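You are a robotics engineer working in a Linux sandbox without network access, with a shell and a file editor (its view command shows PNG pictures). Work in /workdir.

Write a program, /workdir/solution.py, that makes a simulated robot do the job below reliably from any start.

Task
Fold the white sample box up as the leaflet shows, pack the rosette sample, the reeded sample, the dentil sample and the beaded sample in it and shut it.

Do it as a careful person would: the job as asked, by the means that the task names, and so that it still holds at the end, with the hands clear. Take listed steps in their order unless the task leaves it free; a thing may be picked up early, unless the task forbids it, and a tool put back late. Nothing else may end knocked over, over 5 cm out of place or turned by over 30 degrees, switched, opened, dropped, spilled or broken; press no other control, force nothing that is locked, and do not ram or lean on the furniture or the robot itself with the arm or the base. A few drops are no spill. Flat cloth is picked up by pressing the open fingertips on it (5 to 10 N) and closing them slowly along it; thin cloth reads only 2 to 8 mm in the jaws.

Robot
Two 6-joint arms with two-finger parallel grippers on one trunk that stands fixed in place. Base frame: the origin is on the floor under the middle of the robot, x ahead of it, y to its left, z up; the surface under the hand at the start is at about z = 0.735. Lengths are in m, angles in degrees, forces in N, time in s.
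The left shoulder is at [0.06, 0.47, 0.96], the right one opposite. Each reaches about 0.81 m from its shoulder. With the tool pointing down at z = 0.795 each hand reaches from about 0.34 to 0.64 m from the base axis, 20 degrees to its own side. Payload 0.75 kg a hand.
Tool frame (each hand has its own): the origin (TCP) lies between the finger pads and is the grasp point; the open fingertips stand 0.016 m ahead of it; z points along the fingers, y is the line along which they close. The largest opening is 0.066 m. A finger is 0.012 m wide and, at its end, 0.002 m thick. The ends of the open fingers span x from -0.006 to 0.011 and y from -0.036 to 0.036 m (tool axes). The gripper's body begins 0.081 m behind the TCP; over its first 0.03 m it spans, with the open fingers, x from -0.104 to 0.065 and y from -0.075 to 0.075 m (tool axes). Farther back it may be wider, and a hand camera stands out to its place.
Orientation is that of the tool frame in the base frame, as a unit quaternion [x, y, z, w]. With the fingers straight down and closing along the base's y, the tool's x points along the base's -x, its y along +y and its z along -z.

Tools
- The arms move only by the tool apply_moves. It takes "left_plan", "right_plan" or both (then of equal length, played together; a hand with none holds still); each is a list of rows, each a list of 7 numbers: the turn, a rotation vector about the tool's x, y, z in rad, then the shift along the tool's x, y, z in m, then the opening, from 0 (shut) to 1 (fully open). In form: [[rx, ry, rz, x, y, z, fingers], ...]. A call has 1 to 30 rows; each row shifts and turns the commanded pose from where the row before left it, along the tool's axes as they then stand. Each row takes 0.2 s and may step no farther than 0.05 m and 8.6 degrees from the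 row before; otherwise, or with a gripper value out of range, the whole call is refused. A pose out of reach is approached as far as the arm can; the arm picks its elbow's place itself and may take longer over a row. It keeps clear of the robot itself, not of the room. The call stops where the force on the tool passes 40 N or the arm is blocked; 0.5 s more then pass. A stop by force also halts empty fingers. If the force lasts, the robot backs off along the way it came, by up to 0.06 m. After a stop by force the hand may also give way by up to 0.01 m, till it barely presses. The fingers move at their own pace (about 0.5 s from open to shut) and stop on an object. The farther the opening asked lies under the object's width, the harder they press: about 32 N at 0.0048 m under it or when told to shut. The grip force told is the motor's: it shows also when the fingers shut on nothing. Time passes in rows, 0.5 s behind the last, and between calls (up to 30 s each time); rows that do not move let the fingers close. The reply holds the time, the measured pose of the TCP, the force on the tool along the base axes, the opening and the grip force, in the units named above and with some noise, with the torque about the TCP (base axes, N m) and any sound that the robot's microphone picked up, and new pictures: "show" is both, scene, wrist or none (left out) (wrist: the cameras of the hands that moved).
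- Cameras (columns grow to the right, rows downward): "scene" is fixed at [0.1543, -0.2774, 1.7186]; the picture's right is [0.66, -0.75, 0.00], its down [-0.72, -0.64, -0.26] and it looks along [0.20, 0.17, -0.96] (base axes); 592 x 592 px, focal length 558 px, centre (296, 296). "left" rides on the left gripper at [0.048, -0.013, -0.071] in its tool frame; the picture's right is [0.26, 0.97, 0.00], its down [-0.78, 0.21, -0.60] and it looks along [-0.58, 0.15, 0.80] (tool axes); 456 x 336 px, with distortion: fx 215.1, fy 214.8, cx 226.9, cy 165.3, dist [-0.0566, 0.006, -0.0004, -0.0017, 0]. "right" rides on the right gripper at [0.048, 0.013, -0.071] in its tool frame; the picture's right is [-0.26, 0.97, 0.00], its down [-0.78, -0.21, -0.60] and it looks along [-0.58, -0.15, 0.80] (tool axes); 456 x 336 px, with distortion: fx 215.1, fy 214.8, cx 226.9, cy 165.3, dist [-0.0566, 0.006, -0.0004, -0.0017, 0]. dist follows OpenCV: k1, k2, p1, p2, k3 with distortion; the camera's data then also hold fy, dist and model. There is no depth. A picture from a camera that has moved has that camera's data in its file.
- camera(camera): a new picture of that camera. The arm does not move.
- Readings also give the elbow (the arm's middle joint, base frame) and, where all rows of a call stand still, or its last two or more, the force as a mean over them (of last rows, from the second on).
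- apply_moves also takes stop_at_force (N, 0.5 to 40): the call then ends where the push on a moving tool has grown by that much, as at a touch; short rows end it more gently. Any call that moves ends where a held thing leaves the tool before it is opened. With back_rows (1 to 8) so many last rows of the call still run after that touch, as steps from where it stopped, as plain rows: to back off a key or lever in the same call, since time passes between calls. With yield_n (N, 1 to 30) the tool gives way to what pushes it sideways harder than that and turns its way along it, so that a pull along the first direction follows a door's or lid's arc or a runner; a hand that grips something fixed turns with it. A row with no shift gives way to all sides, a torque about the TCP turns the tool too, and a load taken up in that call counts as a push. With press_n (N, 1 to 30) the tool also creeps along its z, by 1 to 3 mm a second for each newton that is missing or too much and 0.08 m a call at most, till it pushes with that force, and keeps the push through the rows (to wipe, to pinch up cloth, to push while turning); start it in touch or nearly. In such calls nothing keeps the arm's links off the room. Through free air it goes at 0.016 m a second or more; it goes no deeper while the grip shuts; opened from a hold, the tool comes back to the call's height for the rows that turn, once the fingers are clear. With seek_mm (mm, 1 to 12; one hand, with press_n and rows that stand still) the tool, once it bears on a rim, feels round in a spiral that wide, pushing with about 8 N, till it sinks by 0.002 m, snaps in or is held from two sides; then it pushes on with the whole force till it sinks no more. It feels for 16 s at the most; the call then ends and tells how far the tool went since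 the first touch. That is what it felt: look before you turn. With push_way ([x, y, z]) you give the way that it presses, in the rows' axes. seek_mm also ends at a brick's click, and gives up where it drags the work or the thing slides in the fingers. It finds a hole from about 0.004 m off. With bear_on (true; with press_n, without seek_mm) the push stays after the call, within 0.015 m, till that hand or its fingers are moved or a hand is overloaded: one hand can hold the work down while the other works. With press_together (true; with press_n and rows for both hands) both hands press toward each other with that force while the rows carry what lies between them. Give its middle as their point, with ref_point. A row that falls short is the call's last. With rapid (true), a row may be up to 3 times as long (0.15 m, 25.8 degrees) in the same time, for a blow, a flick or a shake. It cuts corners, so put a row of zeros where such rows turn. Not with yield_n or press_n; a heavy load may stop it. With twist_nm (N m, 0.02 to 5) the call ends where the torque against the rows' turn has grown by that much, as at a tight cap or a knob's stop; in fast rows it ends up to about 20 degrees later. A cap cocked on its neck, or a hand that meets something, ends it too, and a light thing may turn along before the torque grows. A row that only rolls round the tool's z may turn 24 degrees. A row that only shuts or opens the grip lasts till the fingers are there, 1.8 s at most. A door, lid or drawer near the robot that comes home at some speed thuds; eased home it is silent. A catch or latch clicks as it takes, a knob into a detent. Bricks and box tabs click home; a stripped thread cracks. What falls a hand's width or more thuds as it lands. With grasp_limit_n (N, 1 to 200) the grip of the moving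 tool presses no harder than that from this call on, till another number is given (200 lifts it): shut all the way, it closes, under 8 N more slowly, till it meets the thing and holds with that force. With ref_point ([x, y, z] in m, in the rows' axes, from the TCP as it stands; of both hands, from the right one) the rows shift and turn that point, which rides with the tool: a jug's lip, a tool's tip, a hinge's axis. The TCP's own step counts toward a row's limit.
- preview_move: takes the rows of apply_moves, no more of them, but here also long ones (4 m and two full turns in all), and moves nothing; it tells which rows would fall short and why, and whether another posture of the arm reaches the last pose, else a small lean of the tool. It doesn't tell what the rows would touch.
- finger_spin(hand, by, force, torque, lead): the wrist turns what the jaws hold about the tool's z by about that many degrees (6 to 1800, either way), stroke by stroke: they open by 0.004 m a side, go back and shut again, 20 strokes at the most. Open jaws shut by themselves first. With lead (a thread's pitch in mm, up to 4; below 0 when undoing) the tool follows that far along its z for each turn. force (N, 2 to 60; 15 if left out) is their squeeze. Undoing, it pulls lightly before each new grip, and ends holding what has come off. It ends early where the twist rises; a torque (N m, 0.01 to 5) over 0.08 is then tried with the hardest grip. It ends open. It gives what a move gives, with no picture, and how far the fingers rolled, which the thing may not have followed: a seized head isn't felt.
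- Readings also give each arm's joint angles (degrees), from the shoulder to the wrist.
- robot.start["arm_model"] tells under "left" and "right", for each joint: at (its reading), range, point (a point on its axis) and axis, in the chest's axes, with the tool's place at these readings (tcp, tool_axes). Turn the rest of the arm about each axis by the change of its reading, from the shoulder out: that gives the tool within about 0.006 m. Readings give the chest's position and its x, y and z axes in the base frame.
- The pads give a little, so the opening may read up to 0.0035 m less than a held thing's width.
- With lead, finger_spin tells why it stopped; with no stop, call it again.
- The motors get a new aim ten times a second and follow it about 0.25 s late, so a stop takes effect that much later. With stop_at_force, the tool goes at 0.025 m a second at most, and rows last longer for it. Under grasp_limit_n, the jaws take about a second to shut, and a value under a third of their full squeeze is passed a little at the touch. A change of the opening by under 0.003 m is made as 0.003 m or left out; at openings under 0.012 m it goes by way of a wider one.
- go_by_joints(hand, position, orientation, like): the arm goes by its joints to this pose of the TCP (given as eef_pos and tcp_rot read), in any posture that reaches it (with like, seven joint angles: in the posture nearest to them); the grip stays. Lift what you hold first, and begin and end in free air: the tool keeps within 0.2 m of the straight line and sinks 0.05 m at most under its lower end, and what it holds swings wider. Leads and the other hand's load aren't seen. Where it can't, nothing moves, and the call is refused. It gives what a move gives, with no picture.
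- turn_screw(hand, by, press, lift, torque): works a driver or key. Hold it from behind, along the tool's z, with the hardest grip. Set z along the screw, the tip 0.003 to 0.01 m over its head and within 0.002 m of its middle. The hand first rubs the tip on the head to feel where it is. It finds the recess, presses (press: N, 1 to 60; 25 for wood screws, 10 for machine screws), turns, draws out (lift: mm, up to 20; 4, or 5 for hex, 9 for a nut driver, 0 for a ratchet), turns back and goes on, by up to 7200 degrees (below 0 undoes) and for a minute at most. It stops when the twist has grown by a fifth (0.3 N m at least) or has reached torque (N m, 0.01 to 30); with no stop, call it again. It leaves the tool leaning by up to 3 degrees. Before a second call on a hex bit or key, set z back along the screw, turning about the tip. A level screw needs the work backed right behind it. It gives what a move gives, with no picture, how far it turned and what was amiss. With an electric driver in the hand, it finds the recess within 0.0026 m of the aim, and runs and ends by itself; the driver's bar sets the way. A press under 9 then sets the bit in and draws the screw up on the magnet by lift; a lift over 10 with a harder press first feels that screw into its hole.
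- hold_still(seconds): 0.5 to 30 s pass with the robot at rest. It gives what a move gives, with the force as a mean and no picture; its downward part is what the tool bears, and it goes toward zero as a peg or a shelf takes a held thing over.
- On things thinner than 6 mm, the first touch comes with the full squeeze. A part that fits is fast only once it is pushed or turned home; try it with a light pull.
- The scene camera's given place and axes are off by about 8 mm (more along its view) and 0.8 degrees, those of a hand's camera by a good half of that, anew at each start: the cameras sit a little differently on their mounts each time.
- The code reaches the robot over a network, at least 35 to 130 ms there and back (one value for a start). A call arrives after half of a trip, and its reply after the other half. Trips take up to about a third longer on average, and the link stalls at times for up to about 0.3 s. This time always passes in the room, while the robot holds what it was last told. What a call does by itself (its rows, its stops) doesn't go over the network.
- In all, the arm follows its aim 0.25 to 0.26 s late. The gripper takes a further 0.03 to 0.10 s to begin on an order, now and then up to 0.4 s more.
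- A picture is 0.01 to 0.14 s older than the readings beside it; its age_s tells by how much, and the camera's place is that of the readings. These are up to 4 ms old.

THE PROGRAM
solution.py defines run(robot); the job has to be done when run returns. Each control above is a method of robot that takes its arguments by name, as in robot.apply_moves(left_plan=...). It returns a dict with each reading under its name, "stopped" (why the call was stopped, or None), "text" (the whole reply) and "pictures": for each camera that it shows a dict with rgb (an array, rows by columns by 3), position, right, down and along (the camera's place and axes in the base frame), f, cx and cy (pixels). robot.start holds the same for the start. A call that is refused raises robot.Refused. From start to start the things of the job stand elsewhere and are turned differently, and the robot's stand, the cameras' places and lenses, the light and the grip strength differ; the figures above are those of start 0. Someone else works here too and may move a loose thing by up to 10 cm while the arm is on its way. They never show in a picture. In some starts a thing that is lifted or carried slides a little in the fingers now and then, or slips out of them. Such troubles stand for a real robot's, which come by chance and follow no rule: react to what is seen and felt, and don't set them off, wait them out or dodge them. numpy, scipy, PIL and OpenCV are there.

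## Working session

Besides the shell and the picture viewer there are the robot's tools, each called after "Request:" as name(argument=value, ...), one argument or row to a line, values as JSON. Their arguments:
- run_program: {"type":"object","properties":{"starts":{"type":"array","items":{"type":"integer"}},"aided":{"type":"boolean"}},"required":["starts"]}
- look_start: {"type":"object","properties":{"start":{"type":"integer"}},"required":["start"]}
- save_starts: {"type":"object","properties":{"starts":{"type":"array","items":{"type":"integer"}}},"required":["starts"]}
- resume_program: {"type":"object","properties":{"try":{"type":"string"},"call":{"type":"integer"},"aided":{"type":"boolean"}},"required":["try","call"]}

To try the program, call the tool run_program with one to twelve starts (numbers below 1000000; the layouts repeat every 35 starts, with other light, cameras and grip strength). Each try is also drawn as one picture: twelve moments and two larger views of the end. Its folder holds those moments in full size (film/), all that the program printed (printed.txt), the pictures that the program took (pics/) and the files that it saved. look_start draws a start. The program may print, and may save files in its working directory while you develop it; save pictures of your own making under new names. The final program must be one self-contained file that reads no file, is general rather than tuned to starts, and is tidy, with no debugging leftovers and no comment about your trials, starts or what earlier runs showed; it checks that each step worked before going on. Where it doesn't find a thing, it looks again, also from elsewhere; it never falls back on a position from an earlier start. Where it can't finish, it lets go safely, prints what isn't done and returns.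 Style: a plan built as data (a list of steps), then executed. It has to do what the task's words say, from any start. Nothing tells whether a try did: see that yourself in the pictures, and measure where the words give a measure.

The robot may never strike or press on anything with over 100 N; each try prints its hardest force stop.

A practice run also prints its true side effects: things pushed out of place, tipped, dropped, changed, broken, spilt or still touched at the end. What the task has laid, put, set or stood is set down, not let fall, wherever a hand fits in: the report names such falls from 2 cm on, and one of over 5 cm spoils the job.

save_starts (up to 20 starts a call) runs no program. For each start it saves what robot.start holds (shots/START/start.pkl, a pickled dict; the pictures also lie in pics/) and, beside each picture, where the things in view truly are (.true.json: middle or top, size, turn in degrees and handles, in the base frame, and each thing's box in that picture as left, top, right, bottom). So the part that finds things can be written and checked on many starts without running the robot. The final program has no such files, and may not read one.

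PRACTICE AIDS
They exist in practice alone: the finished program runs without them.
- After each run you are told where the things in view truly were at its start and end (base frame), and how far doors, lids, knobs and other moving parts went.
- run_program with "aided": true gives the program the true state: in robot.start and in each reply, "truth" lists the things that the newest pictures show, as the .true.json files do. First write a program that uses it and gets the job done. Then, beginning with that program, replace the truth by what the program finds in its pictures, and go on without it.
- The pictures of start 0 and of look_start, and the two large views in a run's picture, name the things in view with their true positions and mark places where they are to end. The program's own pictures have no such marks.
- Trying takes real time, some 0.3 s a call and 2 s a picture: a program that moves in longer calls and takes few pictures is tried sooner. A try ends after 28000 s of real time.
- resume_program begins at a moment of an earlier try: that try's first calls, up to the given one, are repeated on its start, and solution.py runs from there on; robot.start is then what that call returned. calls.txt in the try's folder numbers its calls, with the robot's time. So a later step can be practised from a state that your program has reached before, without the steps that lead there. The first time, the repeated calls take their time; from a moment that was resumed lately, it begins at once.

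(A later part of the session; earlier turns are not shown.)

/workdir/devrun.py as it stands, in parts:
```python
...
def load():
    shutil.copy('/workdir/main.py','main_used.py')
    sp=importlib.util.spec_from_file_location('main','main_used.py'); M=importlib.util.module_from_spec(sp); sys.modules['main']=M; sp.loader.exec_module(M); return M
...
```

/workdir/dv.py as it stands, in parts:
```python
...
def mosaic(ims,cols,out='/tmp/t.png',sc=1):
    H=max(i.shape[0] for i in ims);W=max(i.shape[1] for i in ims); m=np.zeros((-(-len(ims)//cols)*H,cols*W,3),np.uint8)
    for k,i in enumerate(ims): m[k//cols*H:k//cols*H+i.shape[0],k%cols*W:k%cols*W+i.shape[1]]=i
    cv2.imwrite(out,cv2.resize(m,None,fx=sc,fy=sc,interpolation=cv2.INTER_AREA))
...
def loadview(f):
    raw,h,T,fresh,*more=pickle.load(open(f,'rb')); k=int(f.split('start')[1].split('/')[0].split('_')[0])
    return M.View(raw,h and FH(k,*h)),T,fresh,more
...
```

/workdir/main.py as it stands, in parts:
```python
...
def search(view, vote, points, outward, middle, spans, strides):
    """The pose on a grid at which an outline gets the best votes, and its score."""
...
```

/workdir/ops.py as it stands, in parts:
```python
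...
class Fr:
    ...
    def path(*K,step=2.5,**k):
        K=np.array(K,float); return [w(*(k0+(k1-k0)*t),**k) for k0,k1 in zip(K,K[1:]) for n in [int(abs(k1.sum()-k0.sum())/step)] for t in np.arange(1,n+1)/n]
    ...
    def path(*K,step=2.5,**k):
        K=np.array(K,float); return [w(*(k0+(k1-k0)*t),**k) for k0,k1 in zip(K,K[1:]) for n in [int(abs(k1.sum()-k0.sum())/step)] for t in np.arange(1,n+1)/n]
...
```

Request:
run_program(
  starts=[38,39,48,50,51,52,53,54],
  aided=true,
)

```text
start 38: the program ran to its end; ended at 1833 s after 883 calls; force stops 0; side effects: none; picture: runs/048_start38/film.png
truly, at the start (base frame, m): white sample box middle [0.451, 0.098, 0.736], turned -20.0 degrees; rosette sample middle [0.545, -0.28, 0.748], turned 115.0 degrees; white sample box inside top [0.451, 0.099, 0.738], turned -20.0 degrees; reeded sample middle [0.507, -0.199, 0.748], turned 119.0 degrees; dentil sample middle [0.469, -0.316, 0.748], turned 110.0 degrees; beaded sample middle [0.431, -0.234, 0.748], turned 118.0 degrees; white sample box left front ear middle [0.309, 0.047, 0.736], turned to -0.0 degrees (shut 90.0, open 0.0); sample tray middle [0.488, -0.257, 0.741], turned 115.0 degrees; white sample box left side middle [0.343, 0.138, 0.736], turned to 0.0 degrees (shut 90.0, open 0.0); white sample box wall top middle [0.408, -0.017, 0.736], turned to -0.0 degrees (shut 90.0, open 0.0); white sample box front wall middle [0.417, 0.008, 0.736], turned to -0.0 degrees (shut 90.0, open 0.0); white sample box inner wall middle [0.399, -0.042, 0.736], turned to 0.0 degrees (shut 90.0, open 0.0); white sample box left back ear middle [0.376, 0.227, 0.736], turned to 0.0 degrees (shut 90.0, open 0.0); white sample box back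 wall middle [0.484, 0.187, 0.736], turned to -0.0 degrees (shut 90.0, open 0.0); white sample box right front ear middle [0.524, -0.034, 0.736], turned to -0.0 degrees (shut 90.0, open 0.0); white sample box right side middle [0.559, 0.057, 0.736], turned to 0.0 degrees (shut 90.0, open 0.0)
truly, at the end (base frame, m): white sample box middle [0.348, -0.032, 0.736], turned -1.0 degrees; rosette sample middle [0.304, 0.007, 0.747], turned 163.0 degrees; white sample box inside top [0.348, -0.03, 0.738], turned -1.0 degrees; reeded sample middle [0.394, -0.002, 0.747], turned 89.0 degrees; dentil sample middle [0.298, -0.057, 0.747], turned 89.0 degrees; beaded sample middle [0.349, -0.057, 0.747], turned 90.0 degrees; white sample box wall top middle [0.346, -0.101, 0.784], turned to 89.6 degrees (shut 90.0, open 0.0); sample tray middle [0.486, -0.263, 0.741], turned 114.0 degrees; white sample box front wall middle [0.346, -0.104, 0.76], turned to 89.4 degrees (shut 90.0, open 0.0); white sample box inner wall middle [0.346, -0.097, 0.76], turned to 90.2 degrees (shut 90.0, open 0.0); white sample box lid flap middle [0.347, -0.093, 0.764], turned to 86.1 degrees (shut 90.0, open 0.0); white sample box left front ear middle [0.284, -0.099, 0.76], turned to 89.6 degrees (shut 90.0, open 0.0); white sample box lid middle [0.348, -0.025, 0.783], turned to 92.7 degrees (shut 90.0, open 0.0); white sample box back wall middle [0.349, 0.041, 0.76], turned to 87.3 degrees (shut 90.0, open 0.0); white sample box left back ear middle [0.284, 0.038, 0.76], turned to 89.4 degrees (shut 90.0, open 0.0); white sample box left lid wing middle [0.26, -0.026, 0.766], turned to 88.5 degrees (shut 90.0, open 0.0)
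truly, parts that move: white sample box left front ear turns from 90 (shut) to 0 (open) degrees: -0 at the start, -27.9 to 145.9 on the way, 89.6 at the end; white sample box left side turns from 90 (shut) to 0 (open) degrees: 0 at the start, 0 to 146.7 on the way, 89.2 at the end; white sample box wall top turns from 90 (shut) to 0 (open) degrees: -0 at the start, -0.5 to 97.1 on the way, 89.6 at the end; white sample box front wall turns from 90 (shut) to 0 (open) degrees: -0 at the start, -0.4 to 90.5 on the way, 89.4 at the end; white sample box inner wall turns from 90 (shut) to 0 (open) degrees: 0 at the start, 0 to 109.8 on the way, 90.2 at the end; white sample box left back ear turns from 90 (shut) to 0 (open) degrees: 0 at the start, -27.9 to 147.6 on the way, 89.4 at the end; white sample box back wall turns from 90 (shut) to 0 (open) degrees: -0 at the start, -1.4 to 90.6 on the way, 87.3 at the end; white sample box right front ear turns from 90 (shut) to 0 (open) degrees: -0 at the start, -27.9 to 149.1 on the way, 89.6 at the end
done

start 39: the program ran to its end; ended at 1699 s after 779 calls; force stops 0; side effects: none; picture: runs/048_start39/film.png
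truly, at the start (base frame, m): white sample box middle [0.317, 0.262, 0.736], turned -116.0 degrees; rosette sample middle [0.31, -0.029, 0.748], turned -121.0 degrees; white sample box inside top [0.318, 0.261, 0.738], turned -116.0 degrees; reeded sample middle [0.264, -0.107, 0.748], turned -117.0 degrees; dentil sample middle [0.382, -0.072, 0.748], turned -126.0 degrees; beaded sample middle [0.337, -0.149, 0.748], turned -118.0 degrees; white sample box right back ear middle [0.352, 0.117, 0.736], turned to 0.0 degrees (shut 90.0, open 0.0); white sample box right side middle [0.266, 0.158, 0.736], turned to 0.0 degrees (shut 90.0, open 0.0); sample tray middle [0.323, -0.089, 0.741], turned -121.0 degrees; white sample box back wall middle [0.402, 0.22, 0.736], turned to -0.0 degrees (shut 90.0, open 0.0); white sample box right lid wing middle [0.44, 0.085, 0.736], turned to 0.0 degrees (shut 90.0, open 0.0); white sample box lid middle [0.483, 0.181, 0.736], turned to 0.0 degrees (shut 90.0, open 0.0); white sample box front wall middle [0.231, 0.303, 0.736], turned to -0.0 degrees (shut 90.0, open 0.0); white sample box wall top middle [0.207, 0.315, 0.736], turned to -0.0 degrees (shut 90.0, open 0.0); white sample box left back ear middle [0.452, 0.324, 0.736], turned to 0.0 degrees (shut 90.0, open 0.0); white sample box lid flap middle [0.56, 0.144, 0.736], turned to 0.0 degrees (shut 90.0, open 0.0)
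truly, at the end (base frame, m): white sample box back wall middle [0.347, 0.213, 0.76], turned to 87.3 degrees (shut 90.0, open 0.0); white sample box lid middle [0.346, 0.147, 0.783], turned to 93.2 degrees (shut 90.0, open 0.0); white sample box left side middle [0.255, 0.141, 0.76], turned to 89.6 degrees (shut 90.0, open 0.0); white sample box right lid wing middle [0.434, 0.144, 0.765], turned to 87.7 degrees (shut 90.0, open 0.0); white sample box right side middle [0.438, 0.139, 0.76], turned to 89.6 degrees (shut 90.0, open 0.0); white sample box wall top middle [0.346, 0.072, 0.783], turned to 93.3 degrees (shut 90.0, open 0.0); white sample box lid flap middle [0.346, 0.08, 0.763], turned to 86.4 degrees (shut 90.0, open 0.0); sample tray middle [0.322, -0.095, 0.741], turned -121.0 degrees; white sample box inner wall middle [0.346, 0.075, 0.76], turned to 85.8 degrees (shut 90.0, open 0.0); white sample box front wall middle [0.346, 0.068, 0.76], turned to 89.4 degrees (shut 90.0, open 0.0)
truly, parts that move: white sample box right back ear turns from 90 (shut) to 0 (open) degrees: 0 at the start, -26.3 to 150 on the way, 89.4 at the end; white sample box right side turns from 90 (shut) to 0 (open) degrees: 0 at the start, 0 to 145.8 on the way, 89.6 at the end; white sample box back wall turns from 90 (shut) to 0 (open) degrees: -0 at the start, -1.2 to 90.5 on the way, 87.3 at the end; white sample box right lid wing turns from 90 (shut) to 0 (open) degrees: 0 at the start, 0 to 147.7 on the way, 87.7 at the end; white sample box lid turns from 90 (shut) to 0 (open) degrees: 0 at the start, -2.6 to 93.2 on the way, 93.2 at the end; white sample box front wall turns from 90 (shut) to 0 (open) degrees: -0 at the start, -1.2 to 90.5 on the way, 89.4 at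 the end; white sample box wall top turns from 90 (shut) to 0 (open) degrees: -0 at the start, -0.3 to 97.2 on the way, 93.3 at the end; white sample box left back ear turns from 90 (shut) to 0 (open) degrees: 0 at the start, -29.7 to 146.3 on the way, 89.4 at the end
done

start 48: the program ran to its end; ended at 1530 s after 757 calls; force stops 1, the hardest at 40 N; side effects: sample tray was pushed out of place; sample rosette was dropped, not set down; rosette sample was let fall 5 cm into its place; picture: runs/048_start48/film.png
truly, at the start (base frame, m): white sample box middle [0.331, 0.17, 0.736], turned -38.0 degrees; rosette sample middle [0.326, -0.229, 0.748], turned -47.0 degrees; white sample box inside top [0.332, 0.172, 0.738], turned -38.0 degrees; reeded sample middle [0.387, -0.295, 0.748], turned -43.0 degrees; dentil sample middle [0.387, -0.171, 0.748], turned -52.0 degrees; beaded sample middle [0.449, -0.237, 0.748], turned -44.0 degrees; sample tray middle [0.387, -0.233, 0.741], turned -47.0 degrees; white sample box wall top middle [0.257, 0.074, 0.736], turned to -0.0 degrees (shut 90.0, open 0.0); white sample box front wall middle [0.273, 0.095, 0.736], turned to -0.0 degrees (shut 90.0, open 0.0); white sample box inner wall middle [0.241, 0.053, 0.736], turned to 0.0 degrees (shut 90.0, open 0.0); white sample box right front ear middle [0.363, 0.023, 0.736], turned to -0.0 degrees (shut 90.0, open 0.0); white sample box left front ear middle [0.181, 0.163, 0.736], turned to -0.0 degrees (shut 90.0, open 0.0); white sample box right side middle [0.423, 0.1, 0.736], turned to 0.0 degrees (shut 90.0, open 0.0); white sample box left side middle [0.24, 0.241, 0.736], turned to 0.0 degrees (shut 90.0, open 0.0); white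 sample box back wall middle [0.389, 0.246, 0.736], turned to -0.0 degrees (shut 90.0, open 0.0); white sample box right back ear middle [0.48, 0.175, 0.736], turned to 0.0 degrees (shut 90.0, open 0.0)
truly, at the end (base frame, m): white sample box middle [0.372, -0.065, 0.736], turned 0.0 degrees; rosette sample middle [0.319, -0.067, 0.747], turned -2.0 degrees; white sample box inside top [0.372, -0.063, 0.738], turned 0.0 degrees; reeded sample middle [0.42, -0.485, 0.748], turned -43.0 degrees; dentil sample middle [0.42, -0.362, 0.748], turned -52.0 degrees; beaded sample middle [0.481, -0.428, 0.748], turned -44.0 degrees; white sample box lid flap middle [0.373, 0.15, 0.863], turned to 57.0 degrees (shut 90.0, open 0.0); white sample box wall top middle [0.372, -0.133, 0.783], turned to 92.3 degrees (shut 90.0, open 0.0); white sample box front wall middle [0.372, -0.137, 0.76], turned to 89.4 degrees (shut 90.0, open 0.0); white sample box left lid wing middle [0.285, 0.09, 0.82], turned to 88.7 degrees (shut 90.0, open 0.0); white sample box lid middle [0.373, 0.098, 0.804], turned to -0.7 degrees (shut 90.0, open 0.0); white sample box inner wall middle [0.372, -0.129, 0.76], turned to 86.8 degrees (shut 90.0, open 0.0); sample tray middle [0.42, -0.424, 0.741], turned -47.0 degrees; white sample box right lid wing middle [0.46, 0.089, 0.82], turned to 88.9 degrees (shut 90.0, open 0.0); white sample box left side middle [0.28, -0.064, 0.76], turned to 89.6 degrees (shut 90.0, open 0.0); white sample box right side middle [0.464, -0.065, 0.76], turned to 89.5 degrees (shut 90.0, open 0.0)
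truly, parts that move: white sample box wall top turns from 90 (shut) to 0 (open) degrees: -0 at the start, -3.6 to 97.6 on the way, 92.3 at the end; white sample box front wall turns from 90 (shut) to 0 (open) degrees: -0 at the start, -2.4 to 90.6 on the way, 89.4 at the end; white sample box inner wall turns from 90 (shut) to 0 (open) degrees: 0 at the start, 0 to 109.1 on the way, 86.8 at the end; white sample box right front ear turns from 90 (shut) to 0 (open) degrees: -0 at the start, -28 to 148.5 on the way, 89.6 at the end; white sample box left front ear turns from 90 (shut) to 0 (open) degrees: -0 at the start, -36.8 to 145.3 on the way, 89.6 at the end; white sample box right side turns from 90 (shut) to 0 (open) degrees: 0 at the start, 0 to 146.8 on the way, 89.5 at the end; white sample box left side turns from 90 (shut) to 0 (open) degrees: 0 at the start, 0 to 148.7 on the way, 89.6 at the end; white sample box back wall turns from 90 (shut) to 0 (open) degrees: -0 at the start, -1.3 to 88 on the way, 37.1 at the end
lay the blank between the arms: stopped in row 11 (left hand): the force on the tool passed its limit at 40 N (the readings are from after the stop); the commanded pose is now the measured one
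pack the rosette sample: test drop
pack the rosette sample: the rosette sample is not to be seen
pack the rosette sample: the jaws read 2 mm in place of 44
FAILED 21 pack the rosette sample

start 50: the program ran to its end; ended at 1679 s after 812 calls; force stops 1, the hardest at 40 N; side effects: none; picture: runs/048_start50/film.png
truly, at the start (base frame, m): white sample box middle [0.338, 0.189, 0.736], turned -75.0 degrees; rosette sample middle [0.402, -0.065, 0.748], turned -105.0 degrees; white sample box inside top [0.339, 0.189, 0.738], turned -75.0 degrees; reeded sample middle [0.379, -0.152, 0.748], turned -101.0 degrees; dentil sample middle [0.484, -0.087, 0.748], turned -110.0 degrees; beaded sample middle [0.46, -0.173, 0.748], turned -102.0 degrees; white sample box right side middle [0.367, 0.077, 0.736], turned to 0.0 degrees (shut 90.0, open 0.0); sample tray middle [0.431, -0.119, 0.741], turned -105.0 degrees; white sample box right front ear middle [0.273, 0.052, 0.736], turned to -0.0 degrees (shut 90.0, open 0.0); white sample box front wall middle [0.246, 0.164, 0.736], turned to -0.0 degrees (shut 90.0, open 0.0); white sample box right back ear middle [0.459, 0.102, 0.736], turned to 0.0 degrees (shut 90.0, open 0.0); white sample box wall top middle [0.22, 0.157, 0.736], turned to -0.0 degrees (shut 90.0, open 0.0); white sample box back wall middle [0.43, 0.213, 0.736], turned to -0.0 degrees (shut 90.0, open 0.0); white sample box inner wall middle [0.194, 0.15, 0.736], turned to -0.0 degrees (shut 90.0, open 0.0); white sample box left side middle [0.308, 0.3, 0.736], turned to 0.0 degrees (shut 90.0, open 0.0); white sample box right lid wing middle [0.546, 0.136, 0.736], turned to 0.0 degrees (shut 90.0, open 0.0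)
truly, at the end (base frame, m): white sample box back wall middle [0.36, 0.185, 0.76], turned to 87.3 degrees (shut 90.0, open 0.0); white sample box lid middle [0.358, 0.12, 0.783], turned to 92.9 degrees (shut 90.0, open 0.0); white sample box left lid wing middle [0.27, 0.12, 0.765], turned to 87.9 degrees (shut 90.0, open 0.0); white sample box left side middle [0.266, 0.116, 0.76], turned to 89.3 degrees (shut 90.0, open 0.0); sample tray middle [0.428, -0.122, 0.741], turned -105.0 degrees; white sample box right side middle [0.45, 0.11, 0.76], turned to 89.3 degrees (shut 90.0, open 0.0); white sample box wall top middle [0.356, 0.044, 0.784], turned to 90.4 degrees (shut 90.0, open 0.0); white sample box lid flap middle [0.356, 0.053, 0.764], turned to 86.6 degrees (shut 90.0, open 0.0); white sample box inner wall middle [0.356, 0.048, 0.76], turned to 88.8 degrees (shut 90.0, open 0.0); white sample box front wall middle [0.356, 0.041, 0.76], turned to 89.4 degrees (shut 90.0, open 0.0)
truly, parts that move: white sample box right side turns from 90 (shut) to 0 (open) degrees: 0 at the start, 0 to 146.9 on the way, 89.3 at the end; white sample box right front ear turns from 90 (shut) to 0 (open) degrees: -0 at the start, -28.5 to 148.5 on the way, 89.6 at the end; white sample box front wall turns from 90 (shut) to 0 (open) degrees: -0 at the start, -1.5 to 90.6 on the way, 89.4 at the end; white sample box right back ear turns from 90 (shut) to 0 (open) degrees: 0 at the start, -28.4 to 145 on the way, 89.4 at the end; white sample box wall top turns from 90 (shut) to 0 (open) degrees: -0 at the start, -0.3 to 93.6 on the way, 90.4 at the end; white sample box back wall turns from 90 (shut) to 0 (open) degrees: -0 at the start, -1.3 to 90.6 on the way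, 87.3 at the end; white sample box inner wall turns from 90 (shut) to 0 (open) degrees: -0 at the start, -0.3 to 126.8 on the way, 88.8 at the end; white sample box left side turns from 90 (shut) to 0 (open) degrees: 0 at the start, 0 to 145.2 on the way, 89.3 at the end
done

start 51: the program ran to its end; ended at 1819 s after 833 calls; force stops 0; side effects: none; picture: runs/048_start51/film.png
truly, at the start (base frame, m): white sample box middle [0.478, 0.208, 0.736], turned 13.0 degrees; rosette sample middle [0.49, -0.117, 0.748], turned 171.0 degrees; white sample box inside top [0.478, 0.21, 0.738], turned 13.0 degrees; reeded sample middle [0.401, -0.103, 0.748], turned 175.0 degrees; dentil sample middle [0.477, -0.2, 0.748], turned 166.0 degrees; beaded sample middle [0.388, -0.186, 0.748], turned 174.0 degrees; white sample box left front ear middle [0.389, 0.087, 0.736], turned to -0.0 degrees (shut 90.0, open 0.0); white sample box left side middle [0.366, 0.182, 0.736], turned to 0.0 degrees (shut 90.0, open 0.0); white sample box front wall middle [0.5, 0.116, 0.736], turned to -0.0 degrees (shut 90.0, open 0.0); white sample box wall top middle [0.507, 0.09, 0.736], turned to -0.0 degrees (shut 90.0, open 0.0); white sample box inner wall middle [0.513, 0.064, 0.736], turned to 0.0 degrees (shut 90.0, open 0.0); white sample box left back ear middle [0.345, 0.274, 0.736], turned to 0.0 degrees (shut 90.0, open 0.0); white sample box back wall middle [0.456, 0.301, 0.736], turned to -0.0 degrees (shut 90.0, open 0.0); sample tray middle [0.439, -0.151, 0.741], turned 171.0 degrees; white sample box right front ear middle [0.613, 0.14, 0.736], turned to -0.0 degrees (shut 90.0, open 0.0); white sample box right side middle [0.59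, 0.235, 0.736], turned to 0.0 degrees (shut 90.0, open 0.0)
truly, at the end (base frame, m): white sample box back wall middle [0.357, 0.149, 0.76], turned to 87.3 degrees (shut 90.0, open 0.0); white sample box lid middle [0.356, 0.083, 0.782], turned to 93.6 degrees (shut 90.0, open 0.0); sample tray middle [0.444, -0.157, 0.741], turned 170.0 degrees; white sample box left lid wing middle [0.268, 0.082, 0.765], turned to 88.4 degrees (shut 90.0, open 0.0); white sample box left side middle [0.264, 0.078, 0.76], turned to 89.4 degrees (shut 90.0, open 0.0); white sample box right side middle [0.447, 0.075, 0.76], turned to 89.4 degrees (shut 90.0, open 0.0); white sample box wall top middle [0.355, 0.008, 0.784], turned to 83.9 degrees (shut 90.0, open 0.0); white sample box inner wall middle [0.355, 0.012, 0.761], turned to 95.1 degrees (shut 90.0, open 0.0)
truly, parts that move: white sample box left front ear turns from 90 (shut) to 0 (open) degrees: -0 at the start, -30.2 to 146.8 on the way, 89.6 at the end; white sample box left side turns from 90 (shut) to 0 (open) degrees: 0 at the start, 0 to 147.2 on the way, 89.4 at the end; white sample box front wall turns from 90 (shut) to 0 (open) degrees: -0 at the start, -0.4 to 90.7 on the way, 89.4 at the end; white sample box wall top turns from 90 (shut) to 0 (open) degrees: -0 at the start, -0.4 to 87.1 on the way, 83.9 at the end; white sample box inner wall turns from 90 (shut) to 0 (open) degrees: 0 at the start, 0 to 125.7 on the way, 95.1 at the end; white sample box left back ear turns from 90 (shut) to 0 (open) degrees: 0 at the start, -30.2 to 145.3 on the way, 89.4 at the end; white sample box back wall turns from 90 (shut) to 0 (open) degrees: -0 at the start, -1.2 to 90.5 on the way, 87.3 at the end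; white sample box right front ear turns from 90 (shut) to 0 (open) degrees: -0 at the start, -27.9 to 144.5 on the way, 89.6 at the end
done

start 52: the program ran to its end; ended at 1771 s after 822 calls; force stops 0; side effects: none; picture: runs/048_start52/film.png
truly, at the start (base frame, m): white sample box middle [0.36, 0.097, 0.736], turned -13.0 degrees; rosette sample middle [0.344, -0.247, 0.748], turned -51.0 degrees; white sample box inside top [0.361, 0.099, 0.738], turned -13.0 degrees; reeded sample middle [0.401, -0.317, 0.748], turned -47.0 degrees; dentil sample middle [0.41, -0.194, 0.748], turned -56.0 degrees; beaded sample middle [0.466, -0.264, 0.748], turned -48.0 degrees; sample tray middle [0.405, -0.255, 0.741], turned -51.0 degrees; white sample box left front ear middle [0.226, 0.028, 0.736], turned to -0.0 degrees (shut 90.0, open 0.0); white sample box front wall middle [0.339, 0.004, 0.736], turned to -0.0 degrees (shut 90.0, open 0.0); white sample box wall top middle [0.333, -0.022, 0.736], turned to -0.0 degrees (shut 90.0, open 0.0); white sample box left side middle [0.248, 0.123, 0.736], turned to 0.0 degrees (shut 90.0, open 0.0); white sample box inner wall middle [0.327, -0.048, 0.736], turned to 0.0 degrees (shut 90.0, open 0.0); white sample box right front ear middle [0.451, -0.024, 0.736], turned to -0.0 degrees (shut 90.0, open 0.0); white sample box left back ear middle [0.27, 0.215, 0.736], turned to 0.0 degrees (shut 90.0, open 0.0); white sample box back wall middle [0.382, 0.19, 0.736], turned to -0.0 degrees (shut 90.0, open 0.0); white sample box right side middle [0.473, 0.071, 0.736], turned to 0.0 degrees (shut 90.0, open 0.0)
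truly, at the end (base frame, m): white sample box middle [0.343, -0.025, 0.736], turned 0.0 degrees; rosette sample middle [0.297, 0.012, 0.747], turned -7.0 degrees; white sample box inside top [0.343, -0.023, 0.738], turned 0.0 degrees; reeded sample middle [0.391, 0.007, 0.747], turned -90.0 degrees; dentil sample middle [0.298, -0.047, 0.747], turned -90.0 degrees; beaded sample middle [0.349, -0.049, 0.747], turned -89.0 degrees; sample tray middle [0.406, -0.259, 0.741], turned -51.0 degrees; white sample box wall top middle [0.343, -0.094, 0.784], turned to 85.0 degrees (shut 90.0, open 0.0); white sample box front wall middle [0.343, -0.097, 0.76], turned to 89.4 degrees (shut 90.0, open 0.0); white sample box inner wall middle [0.343, -0.09, 0.761], turned to 94.1 degrees (shut 90.0, open 0.0); white sample box lid flap middle [0.343, -0.085, 0.764], turned to 86.5 degrees (shut 90.0, open 0.0); white sample box left front ear middle [0.281, -0.094, 0.76], turned to 89.6 degrees (shut 90.0, open 0.0); white sample box back wall middle [0.343, 0.048, 0.76], turned to 87.3 degrees (shut 90.0, open 0.0); white sample box left back ear middle [0.278, 0.043, 0.76], turned to 89.4 degrees (shut 90.0, open 0.0); white sample box lid middle [0.343, -0.018, 0.783], turned to 93.0 degrees (shut 90.0, open 0.0); white sample box right back ear middle [0.408, 0.044, 0.76], turned to 89.4 degrees (shut 90.0, open 0.0)
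truly, parts that move: white sample box left front ear turns from 90 (shut) to 0 (open) degrees: -0 at the start, -30.1 to 146.6 on the way, 89.6 at the end; white sample box front wall turns from 90 (shut) to 0 (open) degrees: -0 at the start, -1.1 to 90.7 on the way, 89.4 at the end; white sample box wall top turns from 90 (shut) to 0 (open) degrees: -0 at the start, -0.4 to 88.6 on the way, 85 at the end; white sample box left side turns from 90 (shut) to 0 (open) degrees: 0 at the start, 0 to 147.3 on the way, 89.3 at the end; white sample box inner wall turns from 90 (shut) to 0 (open) degrees: 0 at the start, 0 to 131.7 on the way, 94.1 at the end; white sample box right front ear turns from 90 (shut) to 0 (open) degrees: -0 at the start, -28.3 to 145.1 on the way, 89.6 at the end; white sample box left back ear turns from 90 (shut) to 0 (open) degrees: 0 at the start, -30 to 147 on the way, 89.4 at the end; white sample box back wall turns from 90 (shut) to 0 (open) degrees: -0 at the start, -1.5 to 90.5 on the way, 87.3 at the end
done

start 53: the program ran to its end; ended at 1752 s after 823 calls; force stops 1, the hardest at 40 N; side effects: none; picture: runs/048_start53/film.png
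truly, at the start (base frame, m): white sample box middle [0.38, 0.211, 0.736], turned -8.0 degrees; rosette sample middle [0.391, -0.24, 0.748], turned 124.0 degrees; white sample box inside top [0.38, 0.212, 0.738], turned -8.0 degrees; reeded sample middle [0.341, -0.166, 0.748], turned 128.0 degrees; dentil sample middle [0.322, -0.287, 0.748], turned 119.0 degrees; beaded sample middle [0.271, -0.213, 0.748], turned 127.0 degrees; white sample box inner wall middle [0.359, 0.063, 0.736], turned to 0.0 degrees (shut 90.0, open 0.0); white sample box wall top middle [0.363, 0.09, 0.736], turned to -0.0 degrees (shut 90.0, open 0.0); sample tray middle [0.331, -0.227, 0.741], turned 124.0 degrees; white sample box front wall middle [0.366, 0.116, 0.736], turned to -0.0 degrees (shut 90.0, open 0.0); white sample box left front ear middle [0.252, 0.13, 0.736], turned to -0.0 degrees (shut 90.0, open 0.0); white sample box right front ear middle [0.48, 0.098, 0.736], turned to -0.0 degrees (shut 90.0, open 0.0); white sample box left side middle [0.266, 0.227, 0.736], turned to 0.0 degrees (shut 90.0, open 0.0); white sample box right side middle [0.494, 0.194, 0.736], turned to 0.0 degrees (shut 90.0, open 0.0); white sample box back wall middle [0.393, 0.305, 0.736], turned to -0.0 degrees (shut 90.0, open 0.0); white sample box left back ear middle [0.279, 0.32, 0.736], turned to 0.0 degrees (shut 90.0, open 0.0)
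truly, at the end (base frame, m): white sample box middle [0.346, 0.003, 0.736], turned -2.0 degrees; rosette sample middle [0.303, 0.041, 0.747], turned 169.0 degrees; white sample box inside top [0.346, 0.005, 0.738], turned -2.0 degrees; reeded sample middle [0.395, 0.036, 0.747], turned 88.0 degrees; dentil sample middle [0.299, -0.022, 0.747], turned 88.0 degrees; beaded sample middle [0.352, -0.02, 0.747], turned 88.0 degrees; sample tray middle [0.336, -0.23, 0.741], turned 124.0 degrees; white sample box back wall middle [0.348, 0.076, 0.76], turned to 87.3 degrees (shut 90.0, open 0.0); white sample box wall top middle [0.344, -0.065, 0.784], turned to 89.2 degrees (shut 90.0, open 0.0); white sample box left back ear middle [0.282, 0.074, 0.76], turned to 89.4 degrees (shut 90.0, open 0.0); white sample box front wall middle [0.344, -0.068, 0.76], turned to 89.4 degrees (shut 90.0, open 0.0); white sample box right back ear middle [0.413, 0.07, 0.76], turned to 89.4 degrees (shut 90.0, open 0.0); white sample box inner wall middle [0.344, -0.061, 0.76], turned to 89.9 degrees (shut 90.0, open 0.0); white sample box left front ear middle [0.281, -0.063, 0.76], turned to 89.6 degrees (shut 90.0, open 0.0); white sample box lid flap middle [0.344, -0.057, 0.764], turned to 86.7 degrees (shut 90.0, open 0.0); white sample box lid middle [0.346, 0.01, 0.783], turned to 92.8 degrees (shut 90.0, open 0.0)
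truly, parts that move: white sample box inner wall turns from 90 (shut) to 0 (open) degrees: 0 at the start, 0 to 126.2 on the way, 89.9 at the end; white sample box wall top turns from 90 (shut) to 0 (open) degrees: -0 at the start, -0.5 to 91.9 on the way, 89.2 at the end; white sample box front wall turns from 90 (shut) to 0 (open) degrees: -0 at the start, -1.4 to 90.7 on the way, 89.4 at the end; white sample box left front ear turns from 90 (shut) to 0 (open) degrees: -0 at the start, -28.1 to 145.8 on the way, 89.6 at the end; white sample box right front ear turns from 90 (shut) to 0 (open) degrees: -0 at the start, -32.4 to 145.4 on the way, 89.6 at the end; white sample box left side turns from 90 (shut) to 0 (open) degrees: 0 at the start, 0 to 146.8 on the way, 89.2 at the end; white sample box right side turns from 90 (shut) to 0 (open) degrees: 0 at the start, 0 to 147.7 on the way, 89.2 at the end; white sample box back wall turns from 90 (shut) to 0 (open) degrees: -0 at the start, -1.2 to 90.5 on the way, 87.3 at the end
lay the blank between the arms: stopped in row 16 (left hand): the force on the tool passed its limit at 40 N (the readings are from after the stop); the commanded pose is now the measured one
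done

start 54: the program ran to its end; ended at 1727 s after 808 calls; force stops 1, the hardest at 40 N; side effects: none; picture: runs/048_start54/film.png
truly, at the start (base frame, m): white sample box middle [0.472, 0.16, 0.736], turned -28.0 degrees; rosette sample middle [0.402, -0.208, 0.748], turned -114.0 degrees; white sample box inside top [0.473, 0.162, 0.738], turned -28.0 degrees; reeded sample middle [0.365, -0.29, 0.748], turned -110.0 degrees; dentil sample middle [0.478, -0.243, 0.748], turned -119.0 degrees; beaded sample middle [0.441, -0.325, 0.748], turned -111.0 degrees; white sample box left front ear middle [0.325, 0.127, 0.736], turned to -0.0 degrees (shut 90.0, open 0.0); white sample box wall top middle [0.416, 0.052, 0.736], turned to -0.0 degrees (shut 90.0, open 0.0); white sample box inner wall middle [0.403, 0.029, 0.736], turned to 0.0 degrees (shut 90.0, open 0.0); white sample box front wall middle [0.428, 0.076, 0.736], turned to -0.0 degrees (shut 90.0, open 0.0); white sample box left side middle [0.37, 0.214, 0.736], turned to 0.0 degrees (shut 90.0, open 0.0); sample tray middle [0.421, -0.267, 0.741], turned -114.0 degrees; white sample box right front ear middle [0.529, 0.021, 0.736], turned to -0.0 degrees (shut 90.0, open 0.0); white sample box left back ear middle [0.414, 0.298, 0.736], turned to 0.0 degrees (shut 90.0, open 0.0); white sample box right side middle [0.574, 0.107, 0.736], turned to 0.0 degrees (shut 90.0, open 0.0); white sample box back wall middle [0.516, 0.245, 0.736], turned to -0.0 degrees (shut 90.0, open 0.0)
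truly, at the end (base frame, m): white sample box middle [0.345, -0.037, 0.736], turned -2.0 degrees; rosette sample middle [0.302, 0.0, 0.747], turned -72.0 degrees; white sample box inside top [0.345, -0.036, 0.738], turned -2.0 degrees; reeded sample middle [0.392, -0.006, 0.747], turned -92.0 degrees; dentil sample middle [0.301, -0.058, 0.747], turned -92.0 degrees; beaded sample middle [0.352, -0.06, 0.747], turned -92.0 degrees; sample tray middle [0.421, -0.269, 0.741], turned -115.0 degrees; white sample box wall top middle [0.343, -0.106, 0.784], turned to 89.5 degrees (shut 90.0, open 0.0); white sample box front wall middle [0.343, -0.109, 0.76], turned to 89.4 degrees (shut 90.0, open 0.0); white sample box inner wall middle [0.343, -0.102, 0.76], turned to 89.6 degrees (shut 90.0, open 0.0); white sample box lid flap middle [0.343, -0.097, 0.764], turned to 86.8 degrees (shut 90.0, open 0.0); white sample box left front ear middle [0.28, -0.104, 0.76], turned to 89.6 degrees (shut 90.0, open 0.0); white sample box lid middle [0.345, -0.03, 0.783], turned to 92.7 degrees (shut 90.0, open 0.0); white sample box back wall middle [0.347, 0.035, 0.76], turned to 87.3 degrees (shut 90.0, open 0.0); white sample box left back ear middle [0.282, 0.033, 0.76], turned to 89.4 degrees (shut 90.0, open 0.0); white sample box left lid wing middle [0.258, -0.03, 0.766], turned to 88.6 degrees (shut 90.0, open 0.0)
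truly, parts that move: white sample box left front ear turns from 90 (shut) to 0 (open) degrees: -0 at the start, -25.5 to 145.1 on the way, 89.6 at the end; white sample box wall top turns from 90 (shut) to 0 (open) degrees: -0 at the start, -0.4 to 97.7 on the way, 89.5 at the end; white sample box inner wall turns from 90 (shut) to 0 (open) degrees: 0 at the start, 0 to 108.4 on the way, 89.6 at the end; white sample box front wall turns from 90 (shut) to 0 (open) degrees: -0 at the start, -0.4 to 90.5 on the way, 89.4 at the end; white sample box left side turns from 90 (shut) to 0 (open) degrees: 0 at the start, 0 to 145.6 on the way, 89.2 at the end; white sample box right front ear turns from 90 (shut) to 0 (open) degrees: -0 at the start, -26.6 to 145.9 on the way, 89.6 at the end; white sample box left back ear turns from 90 (shut) to 0 (open) degrees: 0 at the start, -25.4 to 147.2 on the way, 89.4 at the end; white sample box right side turns from 90 (shut) to 0 (open) degrees: 0 at the start, 0 to 145.9 on the way, 89.2 at the end
lay the blank between the arms: stopped in row 12 (left hand): the force on the tool passed its limit at 40 N (the readings are from after the stop); the commanded pose is now the measured one
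done
```

```bash
cd /workdir; for k in 48 50 53 54; do echo "--- $k"; grep -B7 -A4 "STOP stopped" runs/048_start$k/log.txt | grep -v "held thing" | sed -E 's/ (ros|ree|den|bea)=[^ ]*//g' | cut -c1-190; done; grep -c "held thing" runs/048_*/log.txt
```

```text
--- 48
76 stage>slide>press:367 L e[0.4 0.5 0.4] F[-7  8  6] op0.0/26 | 
77 stage>slide>press:369 L e[ 1.8 -1.2  1. ] F[-9  8 16] op0.0/26 | @=0.343,0.008,-39
78 slide>press>travel:354 R e[-0.2 -1.1  1.7] F[-11 -13   4] op0.0/24 | 
79 stage>slide>press:367 R e[0.6 1.8 2.3] F[ -7 -10   5] op0.0/23 | 
80 slide>press>settle:336 R e[1.1 2.2 1.3] F[4 5 5] op0.0/23 | 
81 slide>press>settle:336 R e[ 1.2 -0.2 -0.1] F[-6 -5  3] op0.0/24 | 
82 stage>slide>press:369 R e[ 3.4  0.6 -0.5] F[-1 -2 13] op0.0/24 | 
83 stage>slide>together:487 L e[-39.1   9.4   3.1] F[ 5 -3  0] op0.0/0 R e[ 41.2 -11.    2. ] F[ -9 -10   3] op0.0/24 | ls=1 @=0.340,0.015,-58 STOP stopped in row 11 (left hand): the force o
84 recover>park>travel:354 L e[-0.7  1.7 -3.4] F[12 -8 -2] op65.9/0 | 
85 recover>park>start:397 | 
86 recover>park>travel:354 R e[ 0.9  1.4 -3.5] F[11  8 -1] op65.9/0 | 
87 recover>park>start:397 | 
--
491 look>view_of>picture:983 | 
  SEE 492 n417 a0.90 0.356,-0.002,0.1 front wall=41 inner wall=148 err[-1.  -1.2  0.1 -4.4 91.6] BAD
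== 14 roll the front wall over call 492 t1000 real1545
493 roll_front>travel:354 R e[-1.1 -1.9  1.3] F[-10  -7   7] op55.9/0 | 
494 roll_front>settle:336 R e[ 1.1  1.  -0.9] F[-9 -5  7] op55.9/0 | 
495 roll_front:1392 R e[-0.1  1.3 -4.1] F[-9 -8  9] op47.0/1 | wt=63 fw=62 iw=27
496 roll_front:1392 R e[ 1.   0.4 -3. ] F[-10 -11  10] op41.7/1 | wt=71 fw=89 iw=33 rfe=93 lfe=90 rs=86
498 roll_front:1392 L e[ 1.6 -0.9  0.5] F[ 1  1 30] op0.0/19 R e[-0.8 -1.  -4.7] F[-12 -11   6] op29.3/1 | wt=97 iw=41
499 roll_front:1392 R e[-0.7  0.1 -3. ] F[5 8 6] op20.4/4 | wt=98 fw=89 iw=61
500 roll_front:1395 R e[-0.9 -0.5 -3.6] F[-14 -17   7] op26.3/2 | wt=96 fw=88 iw=54
501 roll_front:1397 R e[-0.8  0.4 -4.8] F[ 2  2 10] op27.0/4 | wt=97 fw=89 iw=61
--- 50
149 start_fold>pinch_up>settle:336 L e[ 3.7 -1.9  0.6] F[ 5 -6 -4] op63.0/0 | 
150 start_fold>pinch_up>settle:336 L e[ 1.1 -0.8  0.5] F[  9 -11  -6] op63.0/0 | 
151 start_fold>pinch_up>settle:336 L e[-0.1 -0.6  0.4] F[ 9 -9 -8] op63.0/0 | 
152 start_side>start_fold>pinch_up:1256 L e[-1.8  0.5 -0.3] F[-1  1 14] op62.6/0 | @=0.326,0.028,-84
153 start_side>start_fold>pinch_up:1258 L e[-1.6 -0.9 -0.3] F[ 5 -9  7] op52.6/6 | @=0.326,0.031,-84
154 start_side>start_fold>pinch_up:1260 L e[-1.7 -0.8 -0.4] F[ 0 -1 13] op52.6/6 | 
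155 start_side>start_fold>pinch_up:1262 L e[-1.7 -0.6 -0.4] F[-1 -2 15] op51.8/12 | ls=1
156 start_side>start_fold>pinch_up:1264 L e[-0.7  0.1 -0. ] F[  8 -13   2] op46.8/0 | ls=3 @=0.326,0.029,-84 STOP stopped in row 9 (left hand): the force on the tool passed its limit at 40 N
157 start_side>start_fold>pinch_up:1270 L e[-3.7  2.5 -3.7] F[-9 16  2] op47.2/0 | 
158 view_of>picture>travel:354 L e[-1.2  4.8 -0. ] F[ 12 -17   3] op65.9/0 | 
159 look>view_of>picture:983 | 
161 view_of>picture>travel:354 L e[-1.6  2.7 -1.6] F[13 -8 -2] op65.9/0 | 
--- 53
76 stage>slide>press:367 L e[ 0.2 -2.4  1.2] F[-2  6  4] op0.0/26 | 
77 slide>press>settle:336 L e[ 0.7 -3.2  1. ] F[ 1 -2  5] op0.0/26 | 
78 slide>press>settle:336 L e[-0.5 -1.  -0.6] F[ 0 -1  4] op0.0/26 | 
79 stage>slide>press:369 L e[ 2.7 -1.1  0.6] F[-1  2 13] op0.0/26 | @=0.366,-0.010,-8
80 slide>press>travel:354 R e[-0.7 -1.5  1.5] F[-11 -12   4] op0.0/26 | 
81 stage>slide>press:367 R e[0.6 0.3 1.3] F[-10 -12   4] op0.0/25 | 
82 stage>slide>press:369 R e[2.3 2.  2.3] F[-5 -8 16] op0.0/26 | 
83 stage>slide>together:487 L e[-22.7   9.    1.3] F[ 5 -5  0] op0.0/0 R e[ 25.7 -14.5   2.8] F[-6 -6  1] op0.0/26 | llw=1 @=0.354,-0.011,-45 STOP stopped in row 16 (left hand): the force on
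84 recover>park>travel:354 L e[ 1.   2.6 -4.1] F[10 -7 -3] op66.0/0 | @=0.354,-0.010,-45
85 recover>park>start:397 | 
86 recover>park>travel:354 R e[ 1.5 -2.3 -4.8] F[ 9  7 -2] op66.0/0 | 
87 recover>park>start:397 | 
--- 54
76 stage>slide>press:369 L e[ 1.1 -2.   0.5] F[-6  4 14] op0.0/23 | @=0.369,0.013,-27
77 slide>press>travel:354 R e[2.  0.2 2.2] F[-13 -14   4] op0.0/24 | 
78 stage>slide>press:367 R e[1.8 1.  0.7] F[-12 -14   5] op0.0/24 | 
79 slide>press>settle:336 R e[2.4 3.1 0.2] F[ 9  9 -7] op0.0/24 | 
80 slide>press>settle:336 R e[-0.6  2.6  0.2] F[10 12 -8] op0.0/24 | 
81 slide>press>settle:336 R e[-1.4 -0.   0.7] F[15 15 -7] op0.0/24 | 
82 stage>slide>press:369 R e[1.  2.3 1.8] F[-2 -2 14] op0.0/24 | 
83 stage>slide>together:487 L e[-37.3  19.9   2.7] F[ 4 -5 -1] op0.0/0 R e[ 53.2 -10.5   6.6] F[-8 -9  2] op0.0/24 | ls=1 @=0.364,0.010,-45 STOP stopped in row 12 (left hand): the force on t
84 recover>park>travel:354 L e[-2.1  3.3 -3.1] F[11 -8 -1] op65.8/0 | 
85 recover>park>start:397 | 
86 recover>park>travel:354 R e[ 1.1 -0.4 -5.4] F[10  7 -1] op65.5/0 | 
87 recover>park>start:397 | 
runs/048_start38/log.txt:1
runs/048_start39/log.txt:1
runs/048_start48/log.txt:1
runs/048_start50/log.txt:0
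runs/048_start51/log.txt:1
runs/048_start52/log.txt:1
runs/048_start53/log.txt:0
runs/048_start54/log.txt:0
```

```bash
cd /workdir; awk '/^== 21/{p=1} p' runs/048_start48/log.txt | sed -E 's/ (ree|den|bea)=[^ ]*//g' | cut -c1-170 | head -90
```

```text
== 21 pack the rosette sample call 670 t1388 real2247
671 stage>park>travel:354 L e[2.4 0.  0.6] F[3 0 7] op65.9/0 | 
672 picture>travel>lift:380 R e[-0.9 -1.3  0.5] F[-3 -3 -8] op0.0/24 | @=0.349,-0.057,0
673 view_of>picture>travel:354 R e[-0.1 -0.7  0.9] F[-13 -19  -6] op65.5/0 | 
674 look>view_of>picture:983 | 
  SEE 675 n230 a0.96 0.352,-0.059,-0.6  err[ 1.3 -0.3  0.3]
676 view_of>picture>travel:354 R e[ 1.6  1.5 -3.5] F[ 7 -2  4] op65.5/0 | 
677 look_for_sample>view_of>picture:983 | 
  rosette 678 [ 355.  -423.8   90. ] s0.98 (array([-3. , -3.8]), -43)
679 look_for_sample>picture>travel:354 R e[0.3 1.1 0.9] F[4 0 5] op65.5/0 | 
680 pack>look_for_sample>picture:983 | 
  rosette 681 [ 355.2 -422.7   90. ] s1.00 (array([-2.8, -2.7]), -43)
682 pack>grip>travel:354 R e[0.6 1.5 0.5] F[3 2 6] op65.5/0 | 
683 pack>grip:1153 R e[0.3 0.8 0.8] F[5 0 6] op65.5/0 | 
684 pack>grip:1155 R e[-0.1  0.8 -1. ] F[-1  1  6] op42.7/18 | 
685 pack:1540 R e[ 3.  -2.9 -0.8] F[ -9 -10   2] op42.7/18 | ros=0.308,-0.200,0.774,-3
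686 pack:1542 R e[ 0.3 -0.5  2. ] F[ -8 -14   0] op42.7/18 | ros=0.306,-0.062,0.812,-3
687 pack:1542 R e[0.3 0.7 2. ] F[ -8 -16   2] op59.6/0 | ros=0.306,-0.061,0.747,-3
688 recover>let_go:1168 R e[0.3 0.7 2.1] F[ -9 -16   1] op65.7/0 | 
689 recover>let_go:1169 R e[0.1 0.1 1.4] F[-1 -2 -8] op65.7/0 | 
690 recover>park>travel:354 R e[ 0.8 -0.8  0.3] F[2 2 6] op65.7/0 | 
TROUBLE
== 21 pack the rosette sample call 690 t1429 real2308
691 view_of>picture>travel:354 R e[-2.6 -0.7 -0.2] F[-13 -18  -6] op65.7/0 | 
692 look>view_of>picture:983 | 
  SEE 693 n242 a0.95 0.352,-0.059,-0.6  err[ 1.3 -0.1  0.4]
694 view_of>picture>travel:354 R e[-0.5 -1.2  0.4] F[2 2 6] op65.7/0 | 
695 look_for_sample>view_of>picture:983 | 
  rosette 696 [280.2 -20.    0. ] s0.43 (array([-25.8,  41. ]), 3)
697 view_of>picture>travel:354 R e[ 0.7  1.9 -0.4] F[ 3 -1  5] op65.7/0 | 
698 look_for_sample>view_of>picture:983 | 
  rosette 699 [ 416.2 -331.8    0. ] s0.61 (array([ 110.2, -270.8]), 3)
700 look_for_sample>picture>travel:354 R e[1.9 1.4 3. ] F[4 0 6] op65.7/0 | 
701 pack>look_for_sample>picture:983 | 
  rosette 702 [ 417.4 -322.8    0. ] s0.38 (array([ 111.4, -261.8]), 3)
703 view_of>picture>travel:354 R e[-0.4 -0.5  0.1] F[17 -4  4] op65.7/0 | 
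704 look_for_sample>view_of>picture:983 | 
  rosette 705 [ 413.2 -330.     0. ] s0.53 (array([ 107.2, -269. ]), 3)
706 look_for_sample>picture>travel:354 R e[ 1.7  0.3 -1.6] F[4 1 4] op65.7/0 | 
707 pack>look_for_sample>picture:983 | 
  rosette 708 [ 416.8 -323.6    0. ] s0.31 (array([ 110.8, -262.6]), 3)
709 view_of>picture>travel:354 R e[ 1.8  0.1 -0.7] F[15  3  5] op65.7/0 | 
710 look_for_sample>view_of>picture:983 | 
  rosette 711 [ 470.9 -426.     0. ] s0.45 (array([ 164.9, -365. ]), 3)
712 view_of>picture>travel:354 R e[-0.3 -1.8 -0.5] F[3 0 6] op65.7/0 | 
713 look_for_sample>view_of>picture:983 | 
  rosette 714 [ 274.8 -116.3    0. ] s0.54 (array([-31.2, -55.3]), 3)
715 look_for_sample>picture>travel:354 R e[-0.1 -0.7  3.4] F[4 3 6] op65.7/0 | 
716 pack>look_for_sample>picture:983 | 
  rosette 717 [ 278.4 -116.3    0. ] s0.44 (array([-27.6, -55.3]), 3)
718 recover>park>travel:354 R e[ 1.1 -1.  -1.7] F[3 4 5] op65.7/0 | 
TROUBLE
== 21 pack the rosette sample call 718 t1468 real2365
719 view_of>picture>travel:354 R e[-1.5 -1.5  1.3] F[-13 -18  -6] op65.7/0 | 
720 look>view_of>picture:983 | 
  SEE 721 n244 a0.95 0.352,-0.059,-0.6  err[ 1.3 -0.2  0.4]
722 view_of>picture>travel:354 R e[0.1 0.2 0.1] F[3 2 6] op65.7/0 | 
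723 look_for_sample>view_of>picture:983 | 
  rosette 724 [280.2 -19.    0. ] s0.44 (array([-25.8,  42. ]), 3)
725 view_of>picture>travel:354 R e[0.6 0.7 0.3] F[4 0 7] op65.7/0 | 
726 look_for_sample>view_of>picture:983 | 
  rosette 727 [ 416.2 -331.2    0. ] s0.61 (array([ 110.2, -270.2]), 3)
728 look_for_sample>picture>travel:354 R e[ 1.9 -0.6 -0. ] F[4 0 5] op65.7/0 | 
729 pack>look_for_sample>picture:983 | 
  rosette 730 [ 417. -324.    0.] s0.36 (array([ 111., -263.]), 3)
731 view_of>picture>travel:354 R e[ 0.7  1.2 -0.4] F[17 -4  4] op65.7/0 | 
732 look_for_sample>view_of>picture:983 | 
  rosette 733 [ 414.4 -329.4    0. ] s0.56 (array([ 108.4, -268.4]), 3)
734 look_for_sample>picture>travel:354 R e[-1.  -0.2 -1.6] F[6 2 4] op65.7/0 | 
735 pack>look_for_sample>picture:983 | 
  rosette 736 [ 416.2 -324.    90. ] s0.32 (array([ 110.2, -263. ]), -87)
737 view_of>picture>travel:354 R e[-0.1  0.4 -0.7] F[15  4  4] op65.7/0 | 
738 look_for_sample>view_of>picture:983 | 
  rosette 739 [ 471.1 -426.4    0. ] s0.46 (array([ 165.1, -365.4]), 3)
740 look_for_sample>picture>travel:354 R e[ 0.  -1.1  0.4] F[22  1 -2] op65.7/0 | 
741 pack>look_for_sample>picture:983 | 
  rosette 742 [ 471.1 -427.6   90. ] s0.51 (array([ 165.1, -366.6]), -87)
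743 view_of>picture>travel:354 R e[ 0.2 -0.8  0.4] F[15  5  3] op65.7/0 | 
744 look_for_sample>view_of>picture:983 | 
  rosette 745 [ 276.1 -117.6    0. ] s0.56 (array([-29.9, -56.6]), 3)
746 look_for_sample>picture>travel:354 R e[ 0.2 -0.3  1.1] F[3 2 6] op65.7/0 | 
747 pack>look_for_sample>picture:983 | 
  rosette 748 [ 279.7 -116.4    0. ] s0.47 (array([-26.3, -55.4]), 3)
749 pack>grip>travel:354 R e[-0.6 -0.3  1.4] F[3 4 5] op56.7/0 | 
750 pack>grip:1153 R e[-0.7  0.8  2.1] F[2 5 6] op56.7/0 | @=0.349,-0.062,0 ros=0.305,-0.066,0.747,-2
751 pack>grip>settle:336 R e[-1.1 -0.9 -2.4] F[ -5 -10   4] op56.7/0 | lbe=86 @=0.349,-0.065,0 ros=0.305,-0.068,0.747,-2
752 pack>grip>settle:336 R e[-0.3 -0.8 -1.7] F[-1 -2 -8] op56.7/0 | 
753 pack>grip>settle:336 R e[ 0.3 -0.1 -0.6] F[ 1  3 -7] op56.7/0 | 
754 pack>grip:1155 R e[0.4 1.4 1.2] F[ 0  1 -1] op2.0/21 | bw=37 @=0.372,-0.065,0 ros=0.319,-0.067,0.747,-2
755 recover>let_go:1168 R e[0.8 1.1 1.7] F[ 1  1 -8] op13.9/0 | 
```

```bash
cd /workdir; cat > /tmp/v.py <<'EOF'
import sys; sys.path.insert(0,'/workdir')
from dv import *
ims=[]
for run,n,kind in(('048_start48',696,'rosette'),('048_start48',717,'rosette'),('048_start48',681,'rosette')):
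    v,T,fr,more=loadview(f'runs/{run}/views/{n:04d}_{kind}.pkl'); ims+= [np.asarray(pickle.load(open(f'runs/{run}/views/{n:04d}_{kind}.pkl','rb'))[0]['rgb'])[...,::-1]]
import re
for k in(38,52,53):
    L=open(f'runs/048_start{k}/log.txt').read(); n=int(re.search(r'== 25 .* call (\d+)',L)[1]); f=[f for f in sorted(glob.glob(f'runs/048_start{k}/views/*_box.pkl')) if int(f.split('/')[-1][:4])<=n][-1]
    ims.append(np.asarray(pickle.load(open(f,'rb'))[0]['rgb'])[...,::-1])
mosaic(ims,3)
EOF
python3 /tmp/v.py
```

```text
(no output)
```

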